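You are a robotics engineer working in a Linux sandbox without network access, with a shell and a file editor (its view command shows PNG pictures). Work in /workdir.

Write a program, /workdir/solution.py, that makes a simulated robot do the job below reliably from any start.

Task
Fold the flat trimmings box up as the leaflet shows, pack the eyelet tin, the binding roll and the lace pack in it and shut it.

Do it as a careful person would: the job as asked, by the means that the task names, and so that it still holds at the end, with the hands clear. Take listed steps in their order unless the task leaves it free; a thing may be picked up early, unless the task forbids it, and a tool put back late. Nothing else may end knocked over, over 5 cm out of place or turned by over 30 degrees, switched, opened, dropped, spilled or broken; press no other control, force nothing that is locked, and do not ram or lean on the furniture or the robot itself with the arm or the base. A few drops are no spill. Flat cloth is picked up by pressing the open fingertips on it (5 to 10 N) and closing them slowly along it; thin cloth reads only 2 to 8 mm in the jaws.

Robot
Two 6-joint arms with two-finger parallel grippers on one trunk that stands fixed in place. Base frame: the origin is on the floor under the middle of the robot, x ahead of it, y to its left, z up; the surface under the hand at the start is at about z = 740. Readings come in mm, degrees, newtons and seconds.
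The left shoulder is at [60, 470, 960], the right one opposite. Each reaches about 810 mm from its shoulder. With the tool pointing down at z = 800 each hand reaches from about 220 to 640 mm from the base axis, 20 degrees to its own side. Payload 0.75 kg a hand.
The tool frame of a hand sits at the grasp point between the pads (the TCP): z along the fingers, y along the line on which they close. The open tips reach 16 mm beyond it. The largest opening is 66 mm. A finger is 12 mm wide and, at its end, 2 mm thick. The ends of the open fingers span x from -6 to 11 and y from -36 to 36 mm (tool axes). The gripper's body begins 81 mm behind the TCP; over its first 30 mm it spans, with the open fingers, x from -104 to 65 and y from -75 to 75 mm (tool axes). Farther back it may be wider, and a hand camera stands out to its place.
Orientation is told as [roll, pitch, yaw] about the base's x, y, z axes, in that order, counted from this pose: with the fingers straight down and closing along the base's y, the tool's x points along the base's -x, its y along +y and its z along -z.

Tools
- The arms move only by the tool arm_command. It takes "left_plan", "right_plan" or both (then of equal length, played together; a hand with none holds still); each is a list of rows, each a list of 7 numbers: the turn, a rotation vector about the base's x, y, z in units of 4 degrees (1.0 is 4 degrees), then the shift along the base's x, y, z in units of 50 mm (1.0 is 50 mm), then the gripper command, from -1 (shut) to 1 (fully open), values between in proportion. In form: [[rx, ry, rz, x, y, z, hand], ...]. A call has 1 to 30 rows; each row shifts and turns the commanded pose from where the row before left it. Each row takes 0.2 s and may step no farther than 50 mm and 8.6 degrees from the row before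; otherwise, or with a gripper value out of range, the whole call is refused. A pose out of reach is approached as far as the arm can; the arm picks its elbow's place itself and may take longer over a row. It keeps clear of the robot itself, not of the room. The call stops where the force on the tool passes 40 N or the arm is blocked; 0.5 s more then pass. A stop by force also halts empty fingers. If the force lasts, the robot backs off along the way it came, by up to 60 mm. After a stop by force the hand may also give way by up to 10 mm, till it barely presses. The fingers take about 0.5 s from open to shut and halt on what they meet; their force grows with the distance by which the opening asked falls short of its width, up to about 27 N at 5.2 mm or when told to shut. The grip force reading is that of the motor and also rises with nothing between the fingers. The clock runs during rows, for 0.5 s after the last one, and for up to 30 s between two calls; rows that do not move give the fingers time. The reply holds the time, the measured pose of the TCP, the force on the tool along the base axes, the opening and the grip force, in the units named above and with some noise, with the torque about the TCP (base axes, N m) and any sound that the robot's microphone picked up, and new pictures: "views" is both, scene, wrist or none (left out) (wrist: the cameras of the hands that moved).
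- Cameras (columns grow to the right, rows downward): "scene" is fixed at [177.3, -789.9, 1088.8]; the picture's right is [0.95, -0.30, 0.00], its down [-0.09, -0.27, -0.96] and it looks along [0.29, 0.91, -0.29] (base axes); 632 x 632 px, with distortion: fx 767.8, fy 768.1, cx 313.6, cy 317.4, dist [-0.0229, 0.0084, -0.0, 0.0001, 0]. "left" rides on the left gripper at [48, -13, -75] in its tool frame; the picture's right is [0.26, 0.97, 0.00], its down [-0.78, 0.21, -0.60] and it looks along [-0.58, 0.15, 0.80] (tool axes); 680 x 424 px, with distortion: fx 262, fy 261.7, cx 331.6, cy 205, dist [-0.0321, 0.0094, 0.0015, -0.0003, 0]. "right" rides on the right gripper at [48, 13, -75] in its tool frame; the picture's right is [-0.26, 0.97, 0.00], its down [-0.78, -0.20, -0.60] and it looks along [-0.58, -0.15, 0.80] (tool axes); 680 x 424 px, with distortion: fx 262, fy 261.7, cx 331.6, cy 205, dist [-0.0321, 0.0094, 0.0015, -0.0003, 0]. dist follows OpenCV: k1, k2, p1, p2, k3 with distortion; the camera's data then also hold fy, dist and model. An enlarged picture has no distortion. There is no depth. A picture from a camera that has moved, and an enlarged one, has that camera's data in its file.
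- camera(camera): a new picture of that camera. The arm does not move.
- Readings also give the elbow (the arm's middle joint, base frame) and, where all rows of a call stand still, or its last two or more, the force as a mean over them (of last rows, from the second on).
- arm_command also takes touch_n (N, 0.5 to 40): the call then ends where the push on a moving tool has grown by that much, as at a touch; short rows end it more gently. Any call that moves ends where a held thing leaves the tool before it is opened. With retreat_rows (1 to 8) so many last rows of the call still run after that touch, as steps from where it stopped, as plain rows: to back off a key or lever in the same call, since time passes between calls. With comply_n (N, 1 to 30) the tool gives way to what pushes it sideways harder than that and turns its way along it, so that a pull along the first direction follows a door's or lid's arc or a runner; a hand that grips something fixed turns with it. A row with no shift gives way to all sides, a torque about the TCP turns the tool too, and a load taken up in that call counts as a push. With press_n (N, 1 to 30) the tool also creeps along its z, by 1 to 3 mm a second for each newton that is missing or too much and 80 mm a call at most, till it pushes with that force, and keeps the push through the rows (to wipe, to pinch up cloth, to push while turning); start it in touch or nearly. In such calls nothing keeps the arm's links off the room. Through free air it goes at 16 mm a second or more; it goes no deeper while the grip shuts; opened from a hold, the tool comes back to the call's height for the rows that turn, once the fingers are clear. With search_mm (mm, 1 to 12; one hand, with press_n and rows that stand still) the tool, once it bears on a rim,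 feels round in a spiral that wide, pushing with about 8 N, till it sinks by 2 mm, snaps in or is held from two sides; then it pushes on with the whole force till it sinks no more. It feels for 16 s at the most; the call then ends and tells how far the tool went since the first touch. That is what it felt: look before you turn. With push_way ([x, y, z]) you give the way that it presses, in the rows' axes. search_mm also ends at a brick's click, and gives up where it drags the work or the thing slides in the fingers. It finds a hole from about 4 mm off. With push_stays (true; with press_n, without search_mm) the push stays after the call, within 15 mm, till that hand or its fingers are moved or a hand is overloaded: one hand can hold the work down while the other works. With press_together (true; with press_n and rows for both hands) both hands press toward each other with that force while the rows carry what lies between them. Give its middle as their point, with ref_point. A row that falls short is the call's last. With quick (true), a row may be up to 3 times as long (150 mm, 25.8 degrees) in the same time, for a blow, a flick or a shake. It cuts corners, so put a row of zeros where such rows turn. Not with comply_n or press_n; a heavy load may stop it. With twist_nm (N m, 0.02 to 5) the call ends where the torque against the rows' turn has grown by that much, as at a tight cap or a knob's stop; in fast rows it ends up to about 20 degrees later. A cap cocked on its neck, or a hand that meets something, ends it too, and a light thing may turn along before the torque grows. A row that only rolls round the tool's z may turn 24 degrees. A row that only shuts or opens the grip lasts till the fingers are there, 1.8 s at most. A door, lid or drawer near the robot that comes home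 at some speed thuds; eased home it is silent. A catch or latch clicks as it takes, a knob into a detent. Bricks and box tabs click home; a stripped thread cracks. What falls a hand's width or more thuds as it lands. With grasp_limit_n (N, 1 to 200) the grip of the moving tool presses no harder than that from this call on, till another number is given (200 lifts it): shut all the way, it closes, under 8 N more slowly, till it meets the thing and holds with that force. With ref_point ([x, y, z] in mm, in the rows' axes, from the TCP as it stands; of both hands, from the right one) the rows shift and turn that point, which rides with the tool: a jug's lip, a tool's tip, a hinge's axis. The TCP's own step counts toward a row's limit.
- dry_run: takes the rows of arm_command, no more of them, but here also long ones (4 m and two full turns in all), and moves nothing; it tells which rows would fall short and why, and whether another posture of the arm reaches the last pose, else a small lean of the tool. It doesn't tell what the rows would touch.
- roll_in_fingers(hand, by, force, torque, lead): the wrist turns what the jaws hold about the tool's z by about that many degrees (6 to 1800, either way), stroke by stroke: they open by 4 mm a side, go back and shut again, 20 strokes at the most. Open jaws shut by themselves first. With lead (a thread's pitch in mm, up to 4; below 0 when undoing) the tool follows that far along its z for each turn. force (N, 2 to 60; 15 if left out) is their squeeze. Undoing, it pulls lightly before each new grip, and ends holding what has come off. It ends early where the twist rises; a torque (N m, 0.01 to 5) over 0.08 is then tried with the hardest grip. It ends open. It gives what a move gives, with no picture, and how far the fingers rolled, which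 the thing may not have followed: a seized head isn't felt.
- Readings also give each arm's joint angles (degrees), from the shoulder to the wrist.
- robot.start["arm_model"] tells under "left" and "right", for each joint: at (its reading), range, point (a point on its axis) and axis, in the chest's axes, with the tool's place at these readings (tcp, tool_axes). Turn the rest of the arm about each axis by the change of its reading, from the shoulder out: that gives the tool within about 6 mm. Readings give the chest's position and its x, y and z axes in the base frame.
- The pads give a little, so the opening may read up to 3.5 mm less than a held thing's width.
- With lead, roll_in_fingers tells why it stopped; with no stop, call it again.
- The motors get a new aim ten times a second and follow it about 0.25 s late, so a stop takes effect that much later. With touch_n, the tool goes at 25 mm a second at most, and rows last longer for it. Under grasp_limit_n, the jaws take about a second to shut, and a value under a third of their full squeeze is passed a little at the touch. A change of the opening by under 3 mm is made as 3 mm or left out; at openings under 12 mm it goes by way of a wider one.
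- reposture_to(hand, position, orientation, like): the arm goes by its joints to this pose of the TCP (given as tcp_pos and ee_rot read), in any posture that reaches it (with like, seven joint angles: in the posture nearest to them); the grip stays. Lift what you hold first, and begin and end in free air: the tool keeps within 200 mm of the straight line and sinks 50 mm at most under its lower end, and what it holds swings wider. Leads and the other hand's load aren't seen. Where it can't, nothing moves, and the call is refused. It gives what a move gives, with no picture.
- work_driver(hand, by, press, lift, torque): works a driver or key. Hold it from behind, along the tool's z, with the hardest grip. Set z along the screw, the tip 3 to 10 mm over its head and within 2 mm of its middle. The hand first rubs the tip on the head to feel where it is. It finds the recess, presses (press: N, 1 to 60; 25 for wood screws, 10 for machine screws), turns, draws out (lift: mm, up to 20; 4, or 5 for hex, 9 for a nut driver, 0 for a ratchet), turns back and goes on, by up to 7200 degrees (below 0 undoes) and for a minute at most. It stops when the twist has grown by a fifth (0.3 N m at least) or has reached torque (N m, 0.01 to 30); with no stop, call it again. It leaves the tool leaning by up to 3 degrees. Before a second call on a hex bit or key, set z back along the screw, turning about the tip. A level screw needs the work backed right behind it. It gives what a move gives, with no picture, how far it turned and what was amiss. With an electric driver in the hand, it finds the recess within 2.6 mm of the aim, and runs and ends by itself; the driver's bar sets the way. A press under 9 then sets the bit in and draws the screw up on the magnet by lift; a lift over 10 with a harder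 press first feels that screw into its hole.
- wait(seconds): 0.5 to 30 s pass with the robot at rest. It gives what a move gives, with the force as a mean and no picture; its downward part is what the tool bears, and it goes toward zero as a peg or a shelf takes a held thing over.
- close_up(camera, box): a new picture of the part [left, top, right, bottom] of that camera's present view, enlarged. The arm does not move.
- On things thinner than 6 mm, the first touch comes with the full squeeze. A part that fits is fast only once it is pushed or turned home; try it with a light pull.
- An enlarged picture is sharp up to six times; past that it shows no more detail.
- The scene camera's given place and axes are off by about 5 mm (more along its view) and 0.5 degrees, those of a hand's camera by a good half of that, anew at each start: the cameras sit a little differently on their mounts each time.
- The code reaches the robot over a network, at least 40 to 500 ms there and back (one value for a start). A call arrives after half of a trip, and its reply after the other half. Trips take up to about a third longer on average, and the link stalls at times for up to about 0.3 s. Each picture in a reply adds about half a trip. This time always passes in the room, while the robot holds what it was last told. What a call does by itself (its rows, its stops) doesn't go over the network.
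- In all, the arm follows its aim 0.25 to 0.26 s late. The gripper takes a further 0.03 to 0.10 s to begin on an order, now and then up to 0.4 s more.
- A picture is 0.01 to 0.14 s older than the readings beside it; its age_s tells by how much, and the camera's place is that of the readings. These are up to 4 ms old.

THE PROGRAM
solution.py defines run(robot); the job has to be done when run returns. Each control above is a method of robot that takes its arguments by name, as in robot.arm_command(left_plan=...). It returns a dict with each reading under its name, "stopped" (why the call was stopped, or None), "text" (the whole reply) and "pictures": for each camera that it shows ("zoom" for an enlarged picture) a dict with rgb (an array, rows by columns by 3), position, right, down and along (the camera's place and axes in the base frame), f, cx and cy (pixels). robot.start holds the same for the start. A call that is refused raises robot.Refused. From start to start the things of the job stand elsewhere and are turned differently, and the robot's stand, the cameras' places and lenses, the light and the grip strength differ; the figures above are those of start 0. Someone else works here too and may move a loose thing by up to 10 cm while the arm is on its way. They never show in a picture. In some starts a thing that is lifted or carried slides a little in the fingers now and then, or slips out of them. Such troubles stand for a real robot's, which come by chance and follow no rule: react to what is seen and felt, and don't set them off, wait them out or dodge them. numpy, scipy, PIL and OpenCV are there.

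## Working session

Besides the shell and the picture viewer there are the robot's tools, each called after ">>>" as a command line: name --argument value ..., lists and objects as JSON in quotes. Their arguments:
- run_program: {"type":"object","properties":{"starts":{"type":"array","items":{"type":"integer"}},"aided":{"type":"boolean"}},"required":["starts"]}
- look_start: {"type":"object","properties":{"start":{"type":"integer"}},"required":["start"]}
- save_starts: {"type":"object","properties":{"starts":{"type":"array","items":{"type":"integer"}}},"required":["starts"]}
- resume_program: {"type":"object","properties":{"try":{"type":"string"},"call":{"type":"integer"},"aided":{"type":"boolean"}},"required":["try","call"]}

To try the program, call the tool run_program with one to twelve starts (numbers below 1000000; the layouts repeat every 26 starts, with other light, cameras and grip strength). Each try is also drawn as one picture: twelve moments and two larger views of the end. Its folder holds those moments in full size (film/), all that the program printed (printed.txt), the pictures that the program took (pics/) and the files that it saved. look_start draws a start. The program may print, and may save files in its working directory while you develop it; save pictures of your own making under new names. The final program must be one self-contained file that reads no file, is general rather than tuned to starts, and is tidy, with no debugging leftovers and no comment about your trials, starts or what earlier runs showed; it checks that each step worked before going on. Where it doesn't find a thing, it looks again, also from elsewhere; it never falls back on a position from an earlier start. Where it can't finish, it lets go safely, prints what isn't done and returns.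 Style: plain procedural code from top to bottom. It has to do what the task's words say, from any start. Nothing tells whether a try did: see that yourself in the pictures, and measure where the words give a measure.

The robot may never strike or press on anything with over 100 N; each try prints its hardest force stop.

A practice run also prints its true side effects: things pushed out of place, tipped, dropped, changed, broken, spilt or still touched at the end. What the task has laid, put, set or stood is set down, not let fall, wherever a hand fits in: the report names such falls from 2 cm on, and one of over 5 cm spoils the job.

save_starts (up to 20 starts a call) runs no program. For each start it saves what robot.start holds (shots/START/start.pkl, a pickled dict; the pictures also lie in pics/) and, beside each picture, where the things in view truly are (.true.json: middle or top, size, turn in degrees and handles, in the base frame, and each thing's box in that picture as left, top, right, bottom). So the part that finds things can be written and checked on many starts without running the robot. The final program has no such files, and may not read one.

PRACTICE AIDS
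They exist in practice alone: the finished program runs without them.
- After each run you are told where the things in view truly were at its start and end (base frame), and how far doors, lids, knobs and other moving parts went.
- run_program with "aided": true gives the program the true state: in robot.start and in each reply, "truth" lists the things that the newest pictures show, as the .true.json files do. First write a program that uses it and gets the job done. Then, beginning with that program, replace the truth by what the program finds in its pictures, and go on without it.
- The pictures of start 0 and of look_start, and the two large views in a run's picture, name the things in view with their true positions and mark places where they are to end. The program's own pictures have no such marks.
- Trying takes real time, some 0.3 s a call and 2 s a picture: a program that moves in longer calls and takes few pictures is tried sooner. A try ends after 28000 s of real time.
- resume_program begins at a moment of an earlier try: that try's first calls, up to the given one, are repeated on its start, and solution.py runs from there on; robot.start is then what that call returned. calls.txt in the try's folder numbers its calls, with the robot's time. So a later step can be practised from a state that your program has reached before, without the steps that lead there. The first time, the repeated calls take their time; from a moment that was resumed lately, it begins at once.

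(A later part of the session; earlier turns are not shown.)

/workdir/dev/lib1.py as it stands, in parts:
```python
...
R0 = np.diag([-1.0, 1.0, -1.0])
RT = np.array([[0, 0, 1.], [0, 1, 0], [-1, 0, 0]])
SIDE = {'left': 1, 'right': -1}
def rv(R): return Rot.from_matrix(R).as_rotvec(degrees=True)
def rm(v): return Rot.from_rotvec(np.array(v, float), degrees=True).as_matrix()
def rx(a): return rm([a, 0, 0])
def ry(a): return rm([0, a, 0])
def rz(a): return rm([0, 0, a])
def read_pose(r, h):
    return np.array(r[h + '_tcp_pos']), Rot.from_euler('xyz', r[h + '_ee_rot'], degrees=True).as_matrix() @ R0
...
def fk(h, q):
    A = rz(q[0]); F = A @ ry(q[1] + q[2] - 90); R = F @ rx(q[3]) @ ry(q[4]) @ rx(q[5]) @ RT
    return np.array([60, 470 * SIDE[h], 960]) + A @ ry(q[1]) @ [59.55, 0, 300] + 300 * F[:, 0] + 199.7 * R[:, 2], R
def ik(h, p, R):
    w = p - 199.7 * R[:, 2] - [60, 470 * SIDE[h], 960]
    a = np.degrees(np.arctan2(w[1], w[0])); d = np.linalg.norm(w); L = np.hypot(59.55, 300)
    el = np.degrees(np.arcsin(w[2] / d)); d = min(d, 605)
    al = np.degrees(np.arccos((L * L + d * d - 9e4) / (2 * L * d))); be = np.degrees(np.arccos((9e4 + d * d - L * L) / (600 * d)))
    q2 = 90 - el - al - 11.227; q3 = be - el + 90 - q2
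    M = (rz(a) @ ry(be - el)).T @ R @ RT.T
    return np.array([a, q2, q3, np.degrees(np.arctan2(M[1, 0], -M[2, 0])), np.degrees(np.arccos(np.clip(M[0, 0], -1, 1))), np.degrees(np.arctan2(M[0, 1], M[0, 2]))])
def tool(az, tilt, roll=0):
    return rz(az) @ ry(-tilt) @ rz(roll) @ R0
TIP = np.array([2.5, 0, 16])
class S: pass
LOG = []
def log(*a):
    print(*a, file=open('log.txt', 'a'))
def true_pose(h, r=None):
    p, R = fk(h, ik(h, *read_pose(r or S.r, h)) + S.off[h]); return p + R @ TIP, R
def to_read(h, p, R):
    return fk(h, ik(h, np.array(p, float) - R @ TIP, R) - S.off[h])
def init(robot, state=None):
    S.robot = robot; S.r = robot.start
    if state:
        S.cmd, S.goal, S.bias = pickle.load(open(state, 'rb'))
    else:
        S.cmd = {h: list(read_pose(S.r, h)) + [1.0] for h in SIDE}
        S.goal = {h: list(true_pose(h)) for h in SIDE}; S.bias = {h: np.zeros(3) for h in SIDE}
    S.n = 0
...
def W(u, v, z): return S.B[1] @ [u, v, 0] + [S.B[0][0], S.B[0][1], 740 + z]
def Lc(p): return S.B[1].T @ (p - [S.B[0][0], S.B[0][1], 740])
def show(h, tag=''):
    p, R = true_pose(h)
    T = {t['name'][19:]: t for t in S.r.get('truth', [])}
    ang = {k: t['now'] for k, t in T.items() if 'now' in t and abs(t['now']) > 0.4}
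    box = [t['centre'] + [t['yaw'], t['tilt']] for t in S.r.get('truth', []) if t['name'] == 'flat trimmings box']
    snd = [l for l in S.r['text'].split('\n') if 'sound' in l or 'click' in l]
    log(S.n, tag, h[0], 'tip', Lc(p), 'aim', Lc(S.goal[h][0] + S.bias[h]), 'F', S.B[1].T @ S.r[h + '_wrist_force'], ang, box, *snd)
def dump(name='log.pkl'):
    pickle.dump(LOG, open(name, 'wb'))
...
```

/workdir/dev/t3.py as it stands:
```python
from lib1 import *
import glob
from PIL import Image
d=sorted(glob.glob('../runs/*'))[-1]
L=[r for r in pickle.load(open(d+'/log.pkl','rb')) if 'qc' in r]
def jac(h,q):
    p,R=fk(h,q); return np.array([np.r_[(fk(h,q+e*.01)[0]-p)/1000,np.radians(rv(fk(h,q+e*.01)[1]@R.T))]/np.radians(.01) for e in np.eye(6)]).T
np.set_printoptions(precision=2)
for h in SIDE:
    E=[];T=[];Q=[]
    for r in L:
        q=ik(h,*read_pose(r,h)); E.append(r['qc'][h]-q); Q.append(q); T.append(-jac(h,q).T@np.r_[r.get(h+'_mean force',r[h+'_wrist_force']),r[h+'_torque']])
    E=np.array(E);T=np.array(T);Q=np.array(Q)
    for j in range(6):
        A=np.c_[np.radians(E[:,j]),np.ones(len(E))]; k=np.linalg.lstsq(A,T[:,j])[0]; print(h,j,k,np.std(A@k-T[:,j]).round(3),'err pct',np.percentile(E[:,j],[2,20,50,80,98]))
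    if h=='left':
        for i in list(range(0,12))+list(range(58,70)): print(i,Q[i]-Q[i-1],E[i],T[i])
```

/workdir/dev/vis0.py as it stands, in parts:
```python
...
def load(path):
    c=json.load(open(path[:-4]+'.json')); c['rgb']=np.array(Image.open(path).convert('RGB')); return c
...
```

```bash
cd /workdir/dev; cat >> t3.py <<'EOF'
print()
L=pickle.load(open(d+'/log.pkl','rb'))
keys=set(L[2])
for i,r in enumerate(L):
    ex={k:r[k] for k in r if k not in keys and 'allow' not in k and k!='cmd'}
    if r['stopped'] or ex or 'cmd' in r: print(i,r['time_s'],r['stopped'],ex,r['left_joint angles'],r['right_joint angles'])
L=[r for r in L if 'qc' in r]
for h in SIDE:
  for i in range(1,29,2):
    r=L[i]; q=ik(h,*read_pose(r,h)); qp=ik(h,*read_pose(L[max(i-2,0)],h))
    print(i,r['qc'][h]-L[max(i-2,0)]['qc'][h],r['qc'][h]-q,-jac(h,q).T@np.r_[r.get(h+'_mean force'),r[h+'_torque']], fk(h,r['qc'][h])[0]-fk(h,q)[0])
EOF
python3 t3.py | awk 'f;/^$/{f=1}'
```

```text
0 2.5 None {} [43.9, 31.6, 0.0, 85.3, 2.6, 62.7, -4.6] [44.4, 33.0, 0.0, 82.0, 0.3, 65.7, -8.8]
30 48.7 None {} [38.3, 22.8, 0.0, 109.5, 0.7, 18.3, 91.3] [39.2, 23.5, 0.0, 108.2, -1.6, 20.0, 87.1]
60 93.9 None {} [36.4, 1.7, 0.0, 131.1, 2.1, 28.1, 167.3] [37.5, 2.7, 0.0, 129.4, -1.6, 30.3, 164.9]
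90 138.0 None {'left hand out of reach, approached as far as the arm can': 'row 4 (row 4: joint 6 at its end (1 is at the shoulder); short by 6.0 mm and 4.0 degrees)'} [32.2, 6.0, 0.0, 127.1, 16.3, 25.9, 175.2] [33.1, 7.7, 0.0, 124.4, 13.7, 28.0, 174.9]
91 139.0 None {'right hand out of reach, approached as far as the arm can': 'row 1 (row 1: joint 6 at its end (1 is at the shoulder); short by 8.0 mm and 2.0 degrees)'} [31.3, 6.5, 0.0, 127.1, 17.2, 25.7, 175.1] [33.1, 7.7, 0.0, 124.4, 13.7, 28.0, 174.9]
1 [0. 0. 0. 0. 0. 0.] [-0.04 -0.3  -0.86  0.48  0.39 -0.05] [ 0.22 -1.91 -2.2  -0.18 -0.61 -0.  ] [ 3.54 -1.83  6.45]
3 [ 0.11  0.14  0.03  1.31  0.95 -1.49] [-0.15 -0.14 -0.6   0.73 -0.02 -0.45] [ 0.14 -1.64 -2.25 -0.1  -0.75 -0.03] [ 3.27 -1.62  3.75]
5 [ 1.   -1.08  3.41  0.6  -0.35 -1.48] [-0.13 -0.85 -0.6   0.71  0.24 -0.7 ] [-0.15 -0.23  3.85  0.22  2.71  0.05] [ 3.8  -1.88  9.35]
7 [-0.2  -0.05 -0.38 -1.13  0.51  0.44] [-0.31 -0.91 -0.55  0.43  0.11 -0.21] [-0.07 -2.09 -1.32 -0.24  0.18 -0.  ] [ 2.34 -3.76  9.71]
9 [-1.01  1.45  1.72 10.79 -2.64  0.43] [-0.36  0.58 -0.22  0.91 -0.25 -0.25] [-0.26  1.46  1.49 -0.03  0.27  0.09] [ 0.78 -0.82 -3.58]
11 [ 0.19 -0.07 -0.29  0.66  0.08 -0.57] [-0.21  0.48 -0.62  0.82  0.24 -0.61] [ 0.02 -0.11 -1.63  0.07 -0.96 -0.01] [ 2.06 -0.73 -0.91]
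13 [-0.84  2.09 -0.02 -8.14 -1.44 -2.06] [-0.39  0.62 -0.73  0.56  0.09 -0.84] [-0.08  0.7  -0.93 -0.19 -1.16 -0.06] [ 0.82 -2.79 -1.97]
15 [ 0.09 -0.1  -0.09  1.17 -0.82  0.37] [-0.29  0.5  -0.78  0.76  0.11 -0.36] [-0.22  0.27 -1.15 -0.   -1.15  0.06] [ 2.25 -2.16 -0.73]
17 [-2.1  -0.13 -0.65 -2.59  4.48 -2.48] [-0.12  0.36 -1.36  0.25  0.86 -0.42] [-0.03 -0.49 -0.33 -0.11  0.2  -0.05] [ 2.85 -3.35  3.07]
19 [-0.16 -0.21 -0.04  0.89 -0.81 -1.34] [-0.28  0.12 -1.    0.59  0.07 -0.54] [-0.16 -0.59 -0.27  0.03 -0.16  0.01] [ 3.43 -4.16  3.12]
21 [ 1.77 -2.33 -3.44  3.2  -6.13  6.25] [-0.23 -0.88 -0.96  0.88 -0.28 -0.56] [-0.   -2.68 -0.78  0.11  0.28  0.07] [ 6.08 -5.02 12.68]
23 [-0.3   0.27 -0.11 -1.18  0.39  1.28] [-0.35 -0.49 -1.    0.49  0.21 -0.2 ] [-0.15 -2.24 -1.48 -0.18 -0.16 -0.04] [ 2.87 -5.12  9.25]
25 [ 0.48  2.76  2.15 -0.68  3.47  1.3 ] [-0.19  1.01 -0.76  0.53  0.46 -0.34] [ 0.09  1.56  1.02 -0.07  0.21 -0.06] [ 0.47 -0.44 -5.  ]
27 [ 0.45 -0.02  0.21 -0.01  0.09  0.86] [-0.21  1.03 -0.89  0.56  0.49 -0.36] [0.07 1.53 1.22 0.14 0.39 0.09] [ 0.93 -0.92 -4.51]
1 [0. 0. 0. 0. 0. 0.] [ 0.55 -0.34 -0.43 -1.39 -0.41  1.24] [ 0.21 -1.8  -2.2  -0.14 -0.71 -0.05] [3.2  3.57 5.33]
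3 [ 0.11  0.14  0.03  1.31  0.95 -1.49] [ 0.5  -0.12 -0.44 -1.12 -0.37  0.82] [ 0.16 -1.23 -1.08  0.07 -0.15 -0.02] [2.53 3.37 3.29]
5 [ 1.   -1.08  3.41  0.6  -0.35 -1.48] [ 0.53 -0.79  0.03 -1.08 -0.64  0.62] [ 0.01 -0.2   3.96  0.2   2.9   0.02] [1.96 3.27 6.27]
7 [-0.2  -0.05 -0.38 -1.13  0.51  0.44] [ 0.48 -0.84 -0.19 -1.34 -0.85  1.07] [-0.17 -2.2  -0.24 -0.2   0.99 -0.02] [4.33 4.   7.7 ]
9 [-1.01  1.45  1.72 10.79 -2.64  0.43] [ 0.32  0.51  0.14 -0.91 -0.89  0.69] [-0.28  0.74 -0.71 -0.01 -0.8   0.02] [ 1.01  0.4  -5.21]
11 [ 0.19 -0.07 -0.29  0.66  0.08 -0.57] [ 0.52  0.35 -0.15 -0.77 -0.72  0.64] [ 0.03  0.07 -1.4   0.19 -1.05  0.01] [ 0.52  2.82 -2.61]
13 [-0.84  2.09 -0.02 -8.14 -1.44 -2.06] [ 0.35  0.75 -0.25 -1.37 -0.69  0.82] [-0.04  1.03  0.47 -0.08 -0.26 -0.05] [ 2.65  0.57 -5.12]
15 [ 0.09 -0.1  -0.09  1.17 -0.82  0.37] [ 0.46  0.64 -0.31 -1.26 -0.98  0.94] [ 0.05  0.04 -1.68  0.16 -1.35  0.04] [ 2.84  2.56 -4.12]
17 [-2.1  -0.13 -0.65 -2.59  4.48 -2.48] [ 0.38  0.41 -0.72 -1.07 -0.41  0.81] [-0.09 -0.62 -0.93 -0.19 -0.29 -0.05] [ 3.95  3.04 -0.31]
19 [-0.16 -0.21 -0.04  0.89 -0.81 -1.34] [ 0.4   0.23 -0.7  -0.98 -0.64  0.52] [-0.12 -0.47 -0.54  0.01 -0.36  0.02] [4.4  4.14 0.91]
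21 [ 1.77 -2.33 -3.44  3.2  -6.13  6.25] [ 0.52 -0.75 -0.87 -1.22 -0.45  1.01] [ 0.04 -2.55 -1.01  0.07  0.17  0.03] [ 4.93  5.94 11.05]
23 [-0.3   0.27 -0.11 -1.18  0.39  1.28] [ 0.21 -0.43 -0.89 -1.12 -0.08  0.79] [-0.12 -1.84  0.33 -0.14  1.08 -0.03] [5.43 3.01 8.29]
25 [ 0.48  2.76  2.15 -0.68  3.47  1.3 ] [ 0.61  0.94 -0.33 -1.25  0.09  1.09] [ 0.27  1.58  0.85 -0.01  0.12 -0.06] [-0.98  0.51 -6.21]
27 [ 0.45 -0.02  0.21 -0.01  0.09  0.86] [ 0.41  0.77 -0.38 -1.05 -0.22  0.73] [ 0.07  1.   -0.19 -0.06 -0.42 -0.04] [ 0.91  1.   -4.69]
```

```bash
cd /workdir/dev; cat > t4.py <<'EOF'
from lib1 import *
from scipy.optimize import least_squares
L=pickle.load(open('../runs/008_start15/log.pkl','rb'))
st=pickle.load(open('../shots/15/start.pkl','rb'))
np.set_printoptions(precision=2)
for h in SIDE:
    print(st[h+'_ee_rot'],st[h+'_tcp_pos'],st[h+'_wrist_force'])
    segs=[L[1:29],L[31:59]]
    def res(x,raw=False):
        out=[]
        for sg in segs:
            q=ik(h,*read_pose(sg[1],h))
            for r in sg[3::2]:
                p,R=fk(h,r['qc'][h]); c=ik(h,p+x[:3],R@rm(x[3:6]))
                qm=ik(h,*read_pose(r,h)); qn=np.clip(q,c-x[6:12],c+x[6:12]); out.append(qm-qn); q=qm
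        return np.array(out) if raw else np.ravel(np.array(out)*[3,3,2,1,1,.5])
    s=least_squares(res,[0,0,0,0,0,0,.1,.8,.3,.3,.3,.3]); print(s.x); print(res(s.x,True).std(0))
    print(rv(read_pose(st,h)[1].T@R0))
    if h=='left': print(res(s.x,True))
EOF
python3 t4.py
```

```text
[0.4, 0.7, -0.2] [432.9, 276.4, 995.6] [-0.1, -0.5, 0.4]
[ 0.92 -0.92  0.48  0.4  -0.92 -0.12  0.1   0.84  0.31  0.26  0.67  0.07]
[0.09 0.18 0.22 0.4  0.48 0.5 ]
[ 0.4 -0.7 -0.2]
[[ 0.07 -0.02 -0.22  0.08  1.36  0.07]
 [ 0.06  0.37  0.38  0.08  0.13  0.35]
 [ 0.03  0.43 -0.29 -0.16  0.64 -0.04]
 [ 0.04 -0.04  0.05 -0.12  0.59  0.01]
 [ 0.04  0.03  0.11 -0.03  0.1   0.23]
 [ 0.11  0.58  0.09 -0.32  0.3   0.47]
 [ 0.    0.03 -0.04  0.01  0.29 -0.02]
 [-0.15  0.    0.5  -0.07  0.87  0.12]
 [ 0.02  0.03  0.12  0.1   0.35  0.25]
 [ 0.13  0.36  0.12 -0.01  0.7   0.25]
 [ 0.04 -0.04  0.16 -0.12  0.19 -0.13]
 [ 0.09  0.16  0.56 -0.2   1.22  0.05]
 [ 0.1  -0.04  0.34 -0.04  0.06  0.06]
 [ 0.01 -0.    0.05 -0.44  1.    0.45]
 [ 0.06  0.04  0.55 -0.3   1.42  0.19]
 [ 0.1   0.1   0.1  -0.88  0.44  1.03]
 [ 0.03  0.01  0.03  0.41  1.67 -0.67]
 [ 0.01 -0.06  0.01  0.41  1.22 -0.71]
 [-0.1  -0.23  0.4   0.56  0.41 -0.4 ]
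 [ 0.05 -0.07 -0.   -0.79  0.89  0.67]
 [-0.22 -0.07  0.35  0.7   1.34 -0.94]
 [-0.04  0.    0.14 -0.02  1.47  0.23]
 [ 0.18  0.07  0.59 -0.02  0.29  0.3 ]
 [-0.11  0.1   0.36  0.37  0.7  -0.14]
 [ 0.02  0.06  0.1   0.06  0.27 -0.28]
 [ 0.02 -0.09  0.13  0.98  0.84 -1.43]]
[-0.6, 0.6, 0.3] [343.8, -78.0, 1026.3] [0.1, -0.3, -0.3]
[ 0.49  0.46  1.91 -0.86 -0.61  0.17  0.1   0.8   0.4   0.16  0.61  0.02]
[0.1  0.15 0.16 0.48 0.42 0.51]
[-0.6 -0.6  0.3]
```

```bash
cd /workdir/dev; cat > e5.py <<'EOF'
def goq(qs, rest=0, **kw):
    rows={h:[] for h in qs}
    for h,Q in qs.items():
        for q in Q:
            cp,cR=fk(h,q); rows[h].append([float(x) for x in list(rv(cR @ S.cmd[h][1].T) / 4) + list((cp - S.cmd[h][0]) / 50)] + [-1]); S.cmd[h]=[cp,cR,-1]
        rows[h]+=[[0]*6+[-1]]*rest
    S.r=S.robot.arm_command(views='none',**{h+'_plan':v for h,v in rows.items()},**kw)
    LOG.append(dict(S.r,qc={h:Q[-1] for h,Q in qs.items()},pictures={},truth=None))
def run(robot):
    init(robot); rng=np.random.default_rng(1)
    for h in SIDE:
        p=[350,200*SIDE[h],950]; r=robot.reposture_to(hand=h,position=p,orientation=[0,0,0]); S.cmd[h]=[np.array(p,float),R0,1]; log(r['text'])
    q0={h:ik(h,*S.cmd[h][:2]) for h in SIDE}
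    def to(q1,rest):
        nonlocal q0
        n=int(max(1,np.ceil(max(max(np.abs(q1[h]-q0[h])*[1.8,2,2,1,1.2,1]).sum() if 0 else (np.abs(q1[h]-q0[h])*[1.5,1.5,1.5,1,1,1]).sum()/8 for h in SIDE))))
        for a in range(0,n,26):
            goq({h:[q0[h]+(q1[h]-q0[h])*k/n for k in range(a+1,min(a+26,n)+1)] for h in SIDE},rest=rest)
        q0=q1
    for i in range(14):
        while 1:
            p=np.array([rng.uniform(300,540),rng.uniform(110,250),rng.uniform(810,900)]); a=(rng.uniform(-100,10),rng.uniform(0,40)); ro=rng.uniform(-150,150)
            qa={h:ik(h,p*[1,SIDE[h],1],tool(a[0]*SIDE[h],a[1],ro*SIDE[h])) for h in SIDE}
            if abs(qa['left'][5])<150 and qa['left'][2]>45 and 25<qa['left'][4]<105 and abs(qa['left'][3])<60: break
        to(qa,1); d=np.zeros(6)
        for k in range(6):
            d=rng.uniform(-1,1,6)*[2,2,2.5,4,4,4] if k%2==0 else d+rng.uniform(-1,1,6)*[.4,.6,.5,1,1,1]
            to({h:qa[h]+d for h in SIDE},1)
    dump()
EOF
cat lib1.py e5.py > ../solution.py
cat > t5.py <<'EOF'
from lib1 import *
from scipy.optimize import least_squares
import glob,sys
np.set_printoptions(precision=2)
def grav(q):
    A = rz(q[0]); F = A @ ry(q[1] + q[2] - 90); R4=F @ rx(q[3]); R = R4 @ ry(q[4]) @ rx(q[5]) @ RT
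    a4=F[:,0]; a5=R4[:,1]; ay=A[:,1]; U=A@ry(q[1])@[.2,0,.98]
    t=lambda ax,r: np.cross(r,[0,0,-1])@ax
    return [[1],[t(ay,U),t(ay,a4),t(ay,R[:,2])],[t(ay,a4),t(ay,R[:,2])],[t(a4,R[:,2]),t(a4,R[:,0])],[t(a5,R[:,2]),t(a5,R[:,0])],[t(R[:,2],R[:,0])]]
for d in sorted(glob.glob('../runs/*'))[-int(sys.argv[1]):]:
  L=pickle.load(open(d+'/log.pkl','rb')); print(d,[k for r in L for k in r if 'reach' in k])
  for h in SIDE:
    Q=np.array([ik(h,*read_pose(r,h)) for r in L]); C=np.array([r['qc'][h] for r in L]); G=[grav(q) for q in Q]
    for j in range(6):
        g=np.array([x[j] for x in G])[1:]; dq=np.diff(Q[:,j]); e=(Q-C)[1:,j]; big=abs(dq)>0.5
        A=np.c_[-np.sign(dq),g,np.ones(len(g))] if j else np.c_[-np.sign(dq),g]
        k=np.linalg.lstsq(A[big],e[big])[0]; c=C[1:,j]+A[:,1:]@k[1:]
        r2=Q[1:,j]-np.clip(Q[:-1,j],c-abs(k[0]),c+abs(k[0]))
        print(h,j,k,'res big',np.std(A[big]@k-e[big]).round(2),'small',np.std(r2[~big]).round(2),big.sum())
EOF
```

```text
(no output)
```

>>> run_program --starts '[15,1]'

```text
start 15: the program ran to its end; ended at 204 s after 108 calls; force stops 0; side effects: none; picture: runs/009_start15/film.png
truly, at the start (base frame, mm): flat trimmings box middle [474.0, -16.0, 741.0], turned -10.0 degrees; eyelet tin middle [379.0, 342.0, 748.0], turned -113.0 degrees; flat trimmings box inside top [475.0, -15.0, 743.0], turned -10.0 degrees; binding roll middle [629.0, 287.0, 748.0], turned 77.0 degrees; lace pack middle [426.0, -299.0, 748.0], turned 54.0 degrees; flat trimmings box lid flap middle [517.0, 238.0, 741.0], turned to 0.0 degrees (shut 90.0, open 0.0); flat trimmings box left lid wing middle [402.0, 177.0, 741.0], turned to 0.0 degrees (shut 90.0, open 0.0); flat trimmings box left front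 ear middle [348.0, -89.0, 741.0], turned to -0.0 degrees (shut 90.0, open 0.0); flat trimmings box lid middle [504.0, 158.0, 741.0], turned to 0.0 degrees (shut 90.0, open 0.0); flat trimmings box left side middle [363.0, 2.0, 741.0], turned to 0.0 degrees (shut 90.0, open 0.0); flat trimmings box front wall middle [459.0, -106.0, 741.0], turned to -0.0 degrees (shut 90.0, open 0.0); flat trimmings box wall top middle [455.0, -130.0, 741.0], turned to -0.0 degrees (shut 90.0, open 0.0); flat trimmings box inner wall middle [451.0, -154.0, 741.0], turned to 0.0 degrees (shut 90.0, open 0.0); flat trimmings box left back ear middle [378.0, 91.0, 741.0], turned to 0.0 degrees (shut 90.0, open 0.0); flat trimmings box back wall middle [489.0, 73.0, 741.0], turned to -0.0 degrees (shut 90.0, open 0.0); flat trimmings box right lid wing middle [606.0, 143.0, 741.0], turned to 0.0 degrees (shut 90.0, open 0.0)
truly, at the end (base frame, mm): flat trimmings box middle [474.0, -16.0, 741.0], turned -10.0 degrees; eyelet tin middle [379.0, 342.0, 748.0], turned -113.0 degrees; flat trimmings box inside top [475.0, -15.0, 743.0], turned -10.0 degrees; binding roll middle [629.0, 287.0, 748.0], turned 77.0 degrees; lace pack middle [426.0, -299.0, 748.0], turned 54.0 degrees; flat trimmings box left lid wing middle [402.0, 177.0, 741.0], turned to 0.0 degrees (shut 90.0, open 0.0); flat trimmings box inner wall middle [451.0, -154.0, 741.0], turned to 0.0 degrees (shut 90.0, open 0.0); flat trimmings box left back ear middle [378.0, 91.0, 741.0], turned to 0.0 degrees (shut 90.0, open 0.0); flat trimmings box wall top middle [455.0, -130.0, 741.0], turned to -0.0 degrees (shut 90.0, open 0.0); flat trimmings box lid flap middle [517.0, 238.0, 741.0], turned to 0.0 degrees (shut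 90.0, open 0.0); flat trimmings box lid middle [504.0, 158.0, 741.0], turned to 0.0 degrees (shut 90.0, open 0.0); flat trimmings box front wall middle [459.0, -106.0, 741.0], turned to -0.0 degrees (shut 90.0, open 0.0); flat trimmings box back wall middle [489.0, 73.0, 741.0], turned to -0.0 degrees (shut 90.0, open 0.0); flat trimmings box left side middle [363.0, 2.0, 741.0], turned to 0.0 degrees (shut 90.0, open 0.0); flat trimmings box right front ear middle [570.0, -127.0, 741.0], turned to -0.0 degrees (shut 90.0, open 0.0); flat trimmings box right lid wing middle [606.0, 143.0, 741.0], turned to 0.0 degrees (shut 90.0, open 0.0)
truly, parts that move: flat trimmings box lid flap turns from 90 (shut) to 0 (open) degrees: 0 at the start, 0 to 0 on the way, 0 at the end; flat trimmings box left lid wing turns from 90 (shut) to 0 (open) degrees: 0 at the start, 0 to 0 on the way, 0 at the end; flat trimmings box left front ear turns from 90 (shut) to 0 (open) degrees: -0 at the start, -0 to -0 on the way, -0 at the end; flat trimmings box lid turns from 90 (shut) to 0 (open) degrees: 0 at the start, 0 to 0 on the way, 0 at the end; flat trimmings box left side turns from 90 (shut) to 0 (open) degrees: 0 at the start, 0 to 0 on the way, 0 at the end; flat trimmings box front wall turns from 90 (shut) to 0 (open) degrees: -0 at the start, -0 to -0 on the way, -0 at the end; flat trimmings box wall top turns from 90 (shut) to 0 (open) degrees: -0 at the start, -0 to -0 on the way, -0 at the end; flat trimmings box inner wall turns from 90 (shut) to 0 (open) degrees: 0 at the start, 0 to 0 on the way, 0 at the end

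start 1: the program ran to its end; ended at 189 s after 108 calls; force stops 0; side effects: none; picture: runs/009_start1/film.png
truly, at the start (base frame, mm): flat trimmings box middle [468.0, 48.0, 741.0], turned -175.0 degrees; eyelet tin middle [398.0, 343.0, 748.0], turned -143.0 degrees; flat trimmings box inside top [468.0, 47.0, 743.0], turned -175.0 degrees; binding roll middle [467.0, 263.0, 748.0], turned -171.0 degrees; lace pack middle [529.0, -277.0, 748.0], turned 28.0 degrees; flat trimmings box right back ear middle [363.0, -50.0, 741.0], turned to 0.0 degrees (shut 90.0, open 0.0); flat trimmings box right side middle [355.0, 39.0, 741.0], turned to 0.0 degrees (shut 90.0, open 0.0); flat trimmings box right lid wing middle [380.0, -138.0, 741.0], turned to 0.0 degrees (shut 90.0, open 0.0); flat trimmings box back wall middle [476.0, -42.0, 741.0], turned to -0.0 degrees (shut 90.0, open 0.0); flat trimmings box inner wall middle [457.0, 188.0, 741.0], turned to 0.0 degrees (shut 90.0, open 0.0); flat trimmings box lid middle [482.0, -127.0, 741.0], turned to -0.0 degrees (shut 90.0, open 0.0); flat trimmings box wall top middle [459.0, 164.0, 741.0], turned to -0.0 degrees (shut 90.0, open 0.0); flat trimmings box right front ear middle [348.0, 132.0, 741.0], turned to -0.0 degrees (shut 90.0, open 0.0); flat trimmings box front wall middle [461.0, 139.0, 741.0], turned to -0.0 degrees (shut 90.0, open 0.0); flat trimmings box lid flap middle [489.0, -208.0, 741.0], turned to 0.0 degrees (shut 90.0, open 0.0); flat trimmings box left back ear middle [588.0, -32.0, 741.0], turned to 0.0 degrees (shut 90.0, open 0.0)
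truly, at the end (base frame, mm): flat trimmings box middle [468.0, 48.0, 741.0], turned -175.0 degrees; eyelet tin middle [398.0, 343.0, 748.0], turned -143.0 degrees; flat trimmings box inside top [468.0, 47.0, 743.0], turned -175.0 degrees; binding roll middle [467.0, 263.0, 748.0], turned -171.0 degrees; lace pack middle [529.0, -277.0, 748.0], turned 28.0 degrees; flat trimmings box right lid wing middle [380.0, -138.0, 741.0], turned to 0.0 degrees (shut 90.0, open 0.0); flat trimmings box right front ear middle [348.0, 132.0, 741.0], turned to -0.0 degrees (shut 90.0, open 0.0); flat trimmings box inner wall middle [457.0, 188.0, 741.0], turned to 0.0 degrees (shut 90.0, open 0.0); flat trimmings box wall top middle [459.0, 164.0, 741.0], turned to -0.0 degrees (shut 90.0, open 0.0); flat trimmings box front wall middle [461.0, 139.0, 741.0], turned to -0.0 degrees (shut 90.0, open 0.0); flat trimmings box lid flap middle [489.0, -208.0, 741.0], turned to 0.0 degrees (shut 90.0, open 0.0); flat trimmings box right back ear middle [363.0, -50.0, 741.0], turned to 0.0 degrees (shut 90.0, open 0.0); flat trimmings box lid middle [482.0, -127.0, 741.0], turned to -0.0 degrees (shut 90.0, open 0.0); flat trimmings box right side middle [355.0, 39.0, 741.0], turned to 0.0 degrees (shut 90.0, open 0.0); flat trimmings box back wall middle [476.0, -42.0, 741.0], turned to -0.0 degrees (shut 90.0, open 0.0); flat trimmings box left front ear middle [573.0, 150.0, 741.0], turned to -0.0 degrees (shut 90.0, open 0.0)
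truly, parts that move: flat trimmings box right back ear turns from 90 (shut) to 0 (open) degrees: 0 at the start, 0 to 0 on the way, 0 at the end; flat trimmings box right side turns from 90 (shut) to 0 (open) degrees: 0 at the start, 0 to 0 on the way, 0 at the end; flat trimmings box right lid wing turns from 90 (shut) to 0 (open) degrees: 0 at the start, 0 to 0 on the way, 0 at the end; flat trimmings box back wall turns from 90 (shut) to 0 (open) degrees: -0 at the start, -0 to -0 on the way, -0 at the end; flat trimmings box inner wall turns from 90 (shut) to 0 (open) degrees: 0 at the start, 0 to 0 on the way, 0 at the end; flat trimmings box lid turns from 90 (shut) to 0 (open) degrees: -0 at the start, -0 to -0 on the way, -0 at the end; flat trimmings box wall top turns from 90 (shut) to 0 (open) degrees: -0 at the start, -0 to -0 on the way, -0 at the end; flat trimmings box right front ear turns from 90 (shut) to 0 (open) degrees: -0 at the start, -0 to -0 on the way, -0 at the end
```

```bash
cd /workdir/dev; python3 t5.py 2
```

```text
../runs/009_start1 []
left 0 [ 0.1  -0.01] res big 0.1 small 0.1 56
left 1 [ 0.69  0.94 -0.14 -0.03  0.51] res big 0.15 small 0.12 30
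left 2 [ 0.38  0.34  0.46 -0.1 ] res big 0.26 small 0.11 47
left 3 [ 0.09  1.06 -0.01 -0.01] res big 0.25 small 0.23 66
left 4 [ 0.17 -0.01 -0.12  0.16] res big 0.26 small 0.21 64
left 5 [ 0.16 -0.16  0.04] res big 0.32 small 0.3 76
right 0 [ 0.13 -0.04] res big 0.09 small 0.08 51
right 1 [ 0.72  0.98 -0.14  0.44  0.34] res big 0.13 small 0.1 27
right 2 [ 0.35  0.94 -0.28 -0.3 ] res big 0.23 small 0.1 46
right 3 [ 0.09  0.88 -0.02  0.03] res big 0.2 small 0.19 69
right 4 [ 0.18 -0.03 -0.09  0.11] res big 0.2 small 0.17 63
right 5 [ 0.12  0.3  -0.12] res big 0.31 small 0.26 67
../runs/009_start15 []
left 0 [0.09 0.  ] res big 0.09 small 0.12 53
left 1 [ 0.69  1.3  -0.28  0.6   0.27] res big 0.2 small 0.11 29
left 2 [ 0.34  0.53  0.13 -0.15] res big 0.24 small 0.16 50
left 3 [ 0.06  1.14 -0.02 -0.06] res big 0.23 small 0.21 69
left 4 [ 0.2  -0.06  0.08  0.21] res big 0.24 small 0.21 61
left 5 [0.16 0.35 0.03] res big 0.32 small 0.28 72
right 0 [ 0.08 -0.04] res big 0.15 small 0.14 56
right 1 [ 0.78  0.52  1.92 -0.13 -0.93] res big 0.21 small 0.11 26
right 2 [ 0.33 -0.2  -0.06  0.5 ] res big 0.25 small 0.15 47
right 3 [0.08 1.15 0.   0.02] res big 0.18 small 0.29 67
right 4 [ 0.16  0.28 -0.03  0.1 ] res big 0.24 small 0.19 66
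right 5 [ 0.08 -0.22 -0.15] res big 0.29 small 0.3 73
```

```bash
cd /workdir/dev; cat > t6.py <<'EOF'
from lib1 import *
from scipy.optimize import least_squares
import glob,sys
np.set_printoptions(precision=2)
def jac(h,q):
    p,R=fk(h,q); return np.array([np.r_[(fk(h,q+e*.01)[0]-p)/1000,np.radians(rv(fk(h,q+e*.01)[1]@R.T))]/np.radians(.01) for e in np.eye(6)]).T
for d in sorted(glob.glob('../runs/009*')):
  L=pickle.load(open(d+'/log.pkl','rb'))
  for h in SIDE:
    Q=np.array([ik(h,*read_pose(r,h)) for r in L]); C=np.array([r['qc'][h] for r in L]); Js=[jac(h,q) for q in Q]
    F=np.array([r[h+'_wrist_force'] for r in L]); M=np.array([r[h+'_torque'] for r in L])
    T=np.array([-J.T@np.r_[f,m] for J,f,m in zip(Js,F,M)])
    print(h,'corr',[round(np.corrcoef(T[:,j],(C-Q)[:,j])[0,1],2) for j in range(6)],T.std(0),M.std(0))
    for mode in (0,1):
      def res(x):
        out=[]
        for J,f,e in zip(Js,F,C-Q):
            t=x[:6]*np.radians(e)+x[6:]
            out.append(f+(np.linalg.lstsq(J[:3].T,t)[0] if mode else np.linalg.solve(J.T,t)[:3]))
        return np.ravel(out)
      s=least_squares(res,np.zeros(12)); print(mode,s.x,np.std(s.fun).round(2),F.std())
L=pickle.load(open('../runs/007_start15/log.pkl','rb'))
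for h,idx in (('left',range(14,21)),('right',range(19,27))):
  for i in idx:
    r=L[i]
    if 'cmd' in r:
        q=ik(h,*read_pose(r,h)); print(h,i,ik(h,*r['cmd'][h][:2])-q,-jac(h,q).T@np.r_[r[h+'_wrist_force'],r[h+'_torque']],r[h+'_wrist_force'],r[h+'_torque'])
EOF
python3 t6.py
```

```text
left corr [np.float64(0.17), np.float64(0.65), np.float64(0.76), np.float64(0.06), np.float64(-0.15), np.float64(-0.02)] [0.34 1.31 2.18 0.14 1.24 0.07] [0.18 0.2  0.09]
0 [ 23.76 129.19 134.16  32.89 -53.39 -16.24  -0.5    1.14   0.43   0.75  -0.16   0.6 ] 2.66 4.677338321099396
1 [  62.47  157.44  318.76  193.54  172.05 -511.3     0.65    0.6     3.49   -2.33   -2.53    0.  ] 2.65 4.677338321099396
right corr [np.float64(0.17), np.float64(0.63), np.float64(0.84), np.float64(0.0), np.float64(-0.08), np.float64(0.06)] [0.39 1.4  2.46 0.16 1.4  0.06] [0.17 0.21 0.09]
0 [ 46.09 142.72 164.7   15.03 -60.8   -8.14   2.42   1.37   0.83  -3.09  -0.22  -2.84] 2.2 5.082864979095175
1 [ 51.92 163.49 367.78 191.71 167.27 517.67   0.75   1.37   2.88  -2.83  -0.69   0.  ] 2.47 5.082864979095175
left corr [np.float64(0.25), np.float64(0.6), np.float64(0.76), np.float64(0.11), np.float64(-0.08), np.float64(0.3)] [0.35 1.29 2.07 0.14 1.2  0.06] [0.18 0.22 0.09]
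0 [ 51.63 148.   115.62 -35.32  -1.97  -5.37   1.75   1.71   0.77  -2.23   0.23  -2.01] 2.25 4.591244216587767
1 [  51.    158.58  276.24  161.4    83.92 -672.89    0.65    1.01    2.62   -2.09   -1.48    0.  ] 2.63 4.591244216587767
right corr [np.float64(0.32), np.float64(0.68), np.float64(0.73), np.float64(0.24), np.float64(-0.05), np.float64(0.07)] [0.33 1.31 2.05 0.15 1.2  0.06] [0.14 0.18 0.07]
0 [ 53.46 118.81 125.71   1.73 -41.94 -19.48  -0.66   1.32   0.63   0.77   0.15   0.78] 2.66 4.53135725233808
1 [ 121.7   132.64  273.41  325.09  122.31 1527.56   -0.58   -0.02    3.96    1.83   -3.76    0.  ] 2.61 4.53135725233808
left 14 [-0.17  0.67 -1.67  1.44  0.44 -1.36] [ 0.27  0.02 -3.08 -0.06 -2.21 -0.02] [-9.1, 8.9, 4.6] [0.24, 0.2, -0.03]
left 15 [-0.18  0.85 -1.62  1.46  0.62 -1.31] [ 0.89  0.56 -3.01 -0.03 -2.33 -0.08] [-10.4, 8.9, 5.9] [0.32, 0.21, -0.08]
left 16 [-0.19  1.06 -1.35  1.54  0.64 -1.39] [ 0.52  3.78 -1.19 -0.   -1.87 -0.05] [-9.9, 9.2, 11.2] [0.35, 0.27, -0.06]
left 17 [-0.2   1.26 -1.    1.56  0.39 -1.41] [-0.35  4.28 -0.92 -0.12 -1.77 -0.04] [-9.0, 10.3, 12.0] [0.33, 0.27, -0.05]
left 18 [-0.2   1.59 -0.98  1.62  0.43 -1.47] [ 0.31  6.    0.42  0.01 -1.3  -0.06] [-8.6, 8.4, 14.3] [0.34, 0.29, -0.08]
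left 19 [-0.2   1.55 -0.88  1.61  0.37 -1.46] [ 0.83  5.71  0.85  0.11 -0.98 -0.05] [-7.4, 5.9, 13.0] [0.36, 0.29, -0.06]
left 20 [-0.2   1.56 -0.94  1.65  0.52 -1.5 ] [ 0.35  5.8   0.95  0.07 -0.92 -0.03] [-6.7, 6.3, 13.1] [0.33, 0.33, -0.07]
right 19 [ 0.43  1.22 -1.69 -2.37  0.48  2.63] [ 0.45  1.1  -1.99 -0.11 -1.55 -0.01] [-3.8, -8.3, 5.8] [-0.16, 0.02, -0.07]
right 20 [ 0.4   1.3  -1.42 -2.61  0.14  2.8 ] [ 0.53  1.37 -1.84 -0.15 -1.56 -0.06] [-3.7, -8.2, 6.4] [-0.2, 0.08, -0.13]
right 21 [ 0.43  1.82 -1.53 -2.96 -0.11  3.2 ] [ 0.49  3.94 -2.39 -0.22 -2.49 -0.09] [-7.2, -14.2, 14.0] [-0.27, 0.13, -0.17]
right 22 [ 0.39  2.18 -1.59 -3.03 -0.4   3.3 ] [ 0.3   5.53 -2.31 -0.26 -2.65 -0.1 ] [-8.9, -16.8, 17.9] [-0.1, 0.17, -0.11]
right 23 [-0.55  2.17 -1.73 -2.73 -0.91  2.77] [-0.7   5.86 -5.35 -0.52 -4.36  0.06] [-16.1, -26.4, 23.0] [-0.18, 0.05, 0.01]
right 24 [-0.9   2.24 -1.85 -2.82 -0.88  2.79] [-1.17  6.24 -4.81 -0.53 -4.23  0.06] [-16.3, -24.6, 23.5] [-0.41, 0.08, -0.07]
right 25 [-1.2   2.35 -1.64 -3.12 -1.15  2.9 ] [-0.3  -0.1  -0.19  0.    0.13  0.07] [-0.7, -0.7, -0.3] [0.24, -0.07, 0.15]
right 26 [-1.39  2.56 -2.04 -3.09 -1.11  2.79] [ 0.33 -0.73 -2.87 -0.14 -1.4   0.06] [-3.9, -8.6, 1.8] [0.18, -0.11, 0.11]
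```

```bash
cd /workdir/dev; python3 - <<'EOF'
s=open('lib1.py').read()
a=s.index('def to_read'); b=s.index('def W(u')
new='''
PLAY = np.array([0.1, 0.70, 0.34, 0.08, 0.18, 0.12])
KP = np.array([60, 230, 230, 40, 120, 40.]) * np.pi / 180
def jac(h, q):
    A = rz(q[0]); F = A @ ry(q[1] + q[2] - 90); G = F @ rx(q[3]); p, R = fk(h, q)
    sh = np.array([60, 470 * SIDE[h], 960]); el = sh + A @ ry(q[1]) @ [59.55, 0, 300]; wr = el + 300 * F[:, 0]; t = p + R @ TIP
    return np.array([np.cross(a, t - o) / 1000 for a, o in zip([A[:, 2], A[:, 1], A[:, 1], F[:, 0], G[:, 1], R[:, 2]], [sh, sh, el, wr, wr, wr])]).T
def sag(h, q):
    Jz = -jac(h, q)[2]
    return np.array([0, 0.25 + 1.0 * Jz[1], 0.1 + 0.4 * Jz[2], 5.0 * Jz[3], 0.15, 0])
def q_for(h, p, R): return ik(h, np.array(p, float) - R @ TIP, R) - S.off[h]
def now_q(h): return ik(h, *read_pose(S.r, h))
def init(robot, state=None):
    S.robot = robot; S.r = robot.start; S.n = 0
    if state:
        S.qc, S.goal, S.bias, S.grip, S.n = pickle.load(open(state, 'rb')); return
    S.qc = {}; S.goal = {}; S.bias = {h: np.zeros(6) for h in SIDE}; S.grip = {h: 1 for h in SIDE}
    for h in SIDE:
        p = np.round(S.r[h + '_tcp_pos']); S.r = robot.reposture_to(hand=h, position=list(p), orientation=[0, 0, 0]); S.n += 1
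        S.qc[h] = ik(h, p, R0); S.goal[h] = [*true_pose(h), np.zeros(3)]
def go(step=25, rest=0, **kw):
    paths = {h: kw.pop(h) for h in SIDE if h in kw}
    m = len(next(iter(paths.values()))); rows = {h: [] for h in paths}
    qm = {h: now_q(h) for h in paths}; sg = {h: np.clip((S.qc[h] - S.bias[h] + sag(h, qm[h]) - qm[h]) / PLAY, -1, 1) for h in paths}
    for i in range(m):
        seg = {}
        for h, path in paths.items():
            p, R, g, F = (tuple(path[i]) + (None,) * 4)[:4]; p0, Ra, F0 = S.goal[h]
            seg[h] = (p0, Ra, F0, p0 if p is None else np.array(p, float), Ra if R is None else R, S.grip[h] if g is None else g, F0 if F is None else np.array(F, float))
        n = max(1, *[int(np.ceil(max(np.linalg.norm(p - p0) / step, np.linalg.norm(rv(R @ Ra.T)) / 6))) for p0, Ra, F0, p, R, g, F in seg.values()])
        for h, (p0, Ra, F0, p, R, g, F) in seg.items():
            for k in range(1, n + 1):
                q = q_for(h, p0 + (p - p0) * k / n, rm(rv(R @ Ra.T) * k / n) @ Ra); f = F0 + (F - F0) * k / n
                load = jac(h, q).T @ f / KP
                d = q - qm[h]
                sg[h] = np.clip(sg[h] + d / 0.06, -1, 1); qm[h] = q
                c = q - sag(h, q) + PLAY * sg[h] + load + S.bias[h]
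                (pa, Ra_), (pb, Rb) = fk(h, S.qc[h]), fk(h, c)
                rows[h].append(list(rv(Rb @ Ra_.T) / 4) + list((pb - pa) / 50) + [g]); S.qc[h] = c
            S.goal[h] = [p, R, F]; S.grip[h] = g
    for h in rows: rows[h] += [[0] * 6 + [S.grip[h]]] * rest
    N = len(rows[h]); views = kw.pop('views', 'none')
    for i in range(0, N, 30):
        S.r = S.robot.arm_command(views=views if i + 30 >= N else 'none', **{h + '_plan': [[float(x) for x in q] for q in v[i:i + 30]] for h, v in rows.items()}, **kw)
        S.n += 1
        LOG.append(dict(S.r, qc=dict(S.qc), pictures={}))
        for k in S.r:
            if 'reach' in k or 'short' in k: log('REACH', k, S.r[k])
        if S.r['stopped']:
            log('STOP', S.r['stopped'])
            for h in paths: S.qc[h] = now_q(h); S.goal[h] = [*true_pose(h), np.zeros(3)]
            break
    pickle.dump((S.qc, S.goal, S.bias, S.grip, S.n), open('state%d.pkl' % S.n, 'wb'))
    return S.r
def settle(*hs, n=2, tol=0.9):
    for i in range(n):
        bad = [h for h in hs if np.linalg.norm(S.goal[h][0] - true_pose(h)[0]) > tol]
        if not bad: break
        for h in bad: S.bias[h] = S.bias[h] + 0.7 * (q_for(h, *S.goal[h][:2]) - now_q(h))
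        go(**{h: [()] for h in bad})
'''
s=s[:a]+new+s[b:]
s=s.replace("Lc(S.goal[h][0] + S.bias[h])","Lc(S.goal[h][0])")
open('lib2.py','w').write(s)
EOF
cat > e6.py <<'EOF'
def run(robot):
    init(robot)
    go(left=[(W(0,40,120),tool(-50,25),-1)],right=[(W(-100,-190,120),tool(50,10),-1)])
    go(left=[(W(0,40,15),None,-1)],right=[(W(-100,-190,15),None,-1)]); show('left'); show('right'); settle('left','right'); show('left'); show('right')
    for z in (8,4,2,0):
        go(right=[(W(-100,-190,z),)]); show('right')
    go(right=[(true_pose('right')[0],None,None,[0,0,-10])]); show('right')
    for F in ([3,0,-10],[-3,0,-10],[0,3,-10],[0,-3,-10],[0,0,-16],[5,-5,-16],[-5,5,-16],[4,4,-16],[-4,-4,-16],[0,0,-5]):
        go(right=[(None,None,None,F)],rest=3); show('right',F)
    go(right=[(W(-100,-190,60),None,None,[0,0,0]),(W(-150,-10,60),tool(80,15,0)),(W(-150,-10,10),)]); settle('right'); show('right')
    for z in (8,4.5):
        go(left=[(W(0,40,z),)]); show('left')
    go(left=[(None,None,None,[0,0,-10])]); show('left')
    go(right=[(W(-142,-10,1),)]); show('right')
    for u in (-138,-135,-131,-127):
        go(right=[(W(u,-10,1),)],views='scene'); show('right')
    for a in (5,10,20,30,45,60,75,90):
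        go(right=[(W(-91.5-35*np.cos(np.radians(a)),-10,1.5+43*np.sin(np.radians(a))),None,-1)],views='both',step=5); show('right',a)
    go(right=[(W(-150,-10,45),None,-1)],views='both',step=10); show('right')
    dump()
EOF
cat lib2.py e6.py > ../solution.py
```

```text
(no output)
```

>>> run_program --starts '[15]' --aided true

```text
start 15: the program ran to its end; ended at 55 s after 41 calls; force stops 0; side effects: trim box is still touched; picture: runs/010_start15/film.png
truly, at the start (base frame, mm): flat trimmings box middle [474.0, -16.0, 741.0], turned -10.0 degrees; eyelet tin middle [379.0, 342.0, 748.0], turned -113.0 degrees; flat trimmings box inside top [475.0, -15.0, 743.0], turned -10.0 degrees; binding roll middle [629.0, 287.0, 748.0], turned 77.0 degrees; lace pack middle [426.0, -299.0, 748.0], turned 54.0 degrees; flat trimmings box lid flap middle [517.0, 238.0, 741.0], turned to 0.0 degrees (shut 90.0, open 0.0); flat trimmings box left lid wing middle [402.0, 177.0, 741.0], turned to 0.0 degrees (shut 90.0, open 0.0); flat trimmings box left front ear middle [348.0, -89.0, 741.0], turned to -0.0 degrees (shut 90.0, open 0.0); flat trimmings box lid middle [504.0, 158.0, 741.0], turned to 0.0 degrees (shut 90.0, open 0.0); flat trimmings box left side middle [363.0, 2.0, 741.0], turned to 0.0 degrees (shut 90.0, open 0.0); flat trimmings box front wall middle [459.0, -106.0, 741.0], turned to -0.0 degrees (shut 90.0, open 0.0); flat trimmings box wall top middle [455.0, -130.0, 741.0], turned to -0.0 degrees (shut 90.0, open 0.0); flat trimmings box inner wall middle [451.0, -154.0, 741.0], turned to 0.0 degrees (shut 90.0, open 0.0); flat trimmings box left back ear middle [378.0, 91.0, 741.0], turned to 0.0 degrees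 (shut 90.0, open 0.0); flat trimmings box back wall middle [489.0, 73.0, 741.0], turned to -0.0 degrees (shut 90.0, open 0.0); flat trimmings box right lid wing middle [606.0, 143.0, 741.0], turned to 0.0 degrees (shut 90.0, open 0.0)
truly, at the end (base frame, mm): flat trimmings box middle [475.0, -16.0, 741.0], turned -10.0 degrees; eyelet tin middle [379.0, 342.0, 748.0], turned -113.0 degrees; flat trimmings box inside top [475.0, -15.0, 743.0], turned -10.0 degrees; binding roll middle [629.0, 287.0, 748.0], turned 77.0 degrees; lace pack middle [426.0, -299.0, 748.0], turned 54.0 degrees; flat trimmings box back wall middle [490.0, 73.0, 741.0], turned to 0.1 degrees (shut 90.0, open 0.0); flat trimmings box left side middle [363.0, 2.0, 742.0], turned to 1.2 degrees (shut 90.0, open 0.0); flat trimmings box left front ear middle [348.0, -89.0, 742.0], turned to -0.0 degrees (shut 90.0, open 0.0); flat trimmings box left back ear middle [378.0, 91.0, 742.0], turned to 0.1 degrees (shut 90.0, open 0.0); flat trimmings box right side middle [586.0, -35.0, 741.0], turned to 0.1 degrees (shut 90.0, open 0.0); flat trimmings box right back ear middle [601.0, 54.0, 741.0], turned to 0.1 degrees (shut 90.0, open 0.0); flat trimmings box lid middle [504.0, 157.0, 742.0], turned to -0.0 degrees (shut 90.0, open 0.0); flat trimmings box front wall middle [460.0, -106.0, 742.0], turned to -0.0 degrees (shut 90.0, open 0.0); flat trimmings box wall top middle [455.0, -130.0, 742.0], turned to -0.0 degrees (shut 90.0, open 0.0); flat trimmings box left lid wing middle [403.0, 177.0, 742.0], turned to -0.0 degrees (shut 90.0, open 0.0); flat trimmings box right lid wing middle [606.0, 143.0, 742.0], turned to -0.0 degrees (shut 90.0, open 0.0)
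truly, parts that move: flat trimmings box lid flap turns from 90 (shut) to 0 (open) degrees: 0 at the start, 0 to 0 on the way, 0 at the end; flat trimmings box left lid wing turns from 90 (shut) to 0 (open) degrees: 0 at the start, 0 to 0 on the way, -0 at the end; flat trimmings box left front ear turns from 90 (shut) to 0 (open) degrees: -0 at the start, -0 to -0 on the way, -0 at the end; flat trimmings box lid turns from 90 (shut) to 0 (open) degrees: 0 at the start, 0 to 0 on the way, -0 at the end; flat trimmings box left side turns from 90 (shut) to 0 (open) degrees: 0 at the start, 0 to 1.2 on the way, 1.2 at the end; flat trimmings box front wall turns from 90 (shut) to 0 (open) degrees: -0 at the start, -0 to -0 on the way, -0 at the end; flat trimmings box wall top turns from 90 (shut) to 0 (open) degrees: -0 at the start, -0 to -0 on the way, -0 at the end; flat trimmings box inner wall turns from 90 (shut) to 0 (open) degrees: 0 at the start, 0 to 0 on the way, -0 at the end
```

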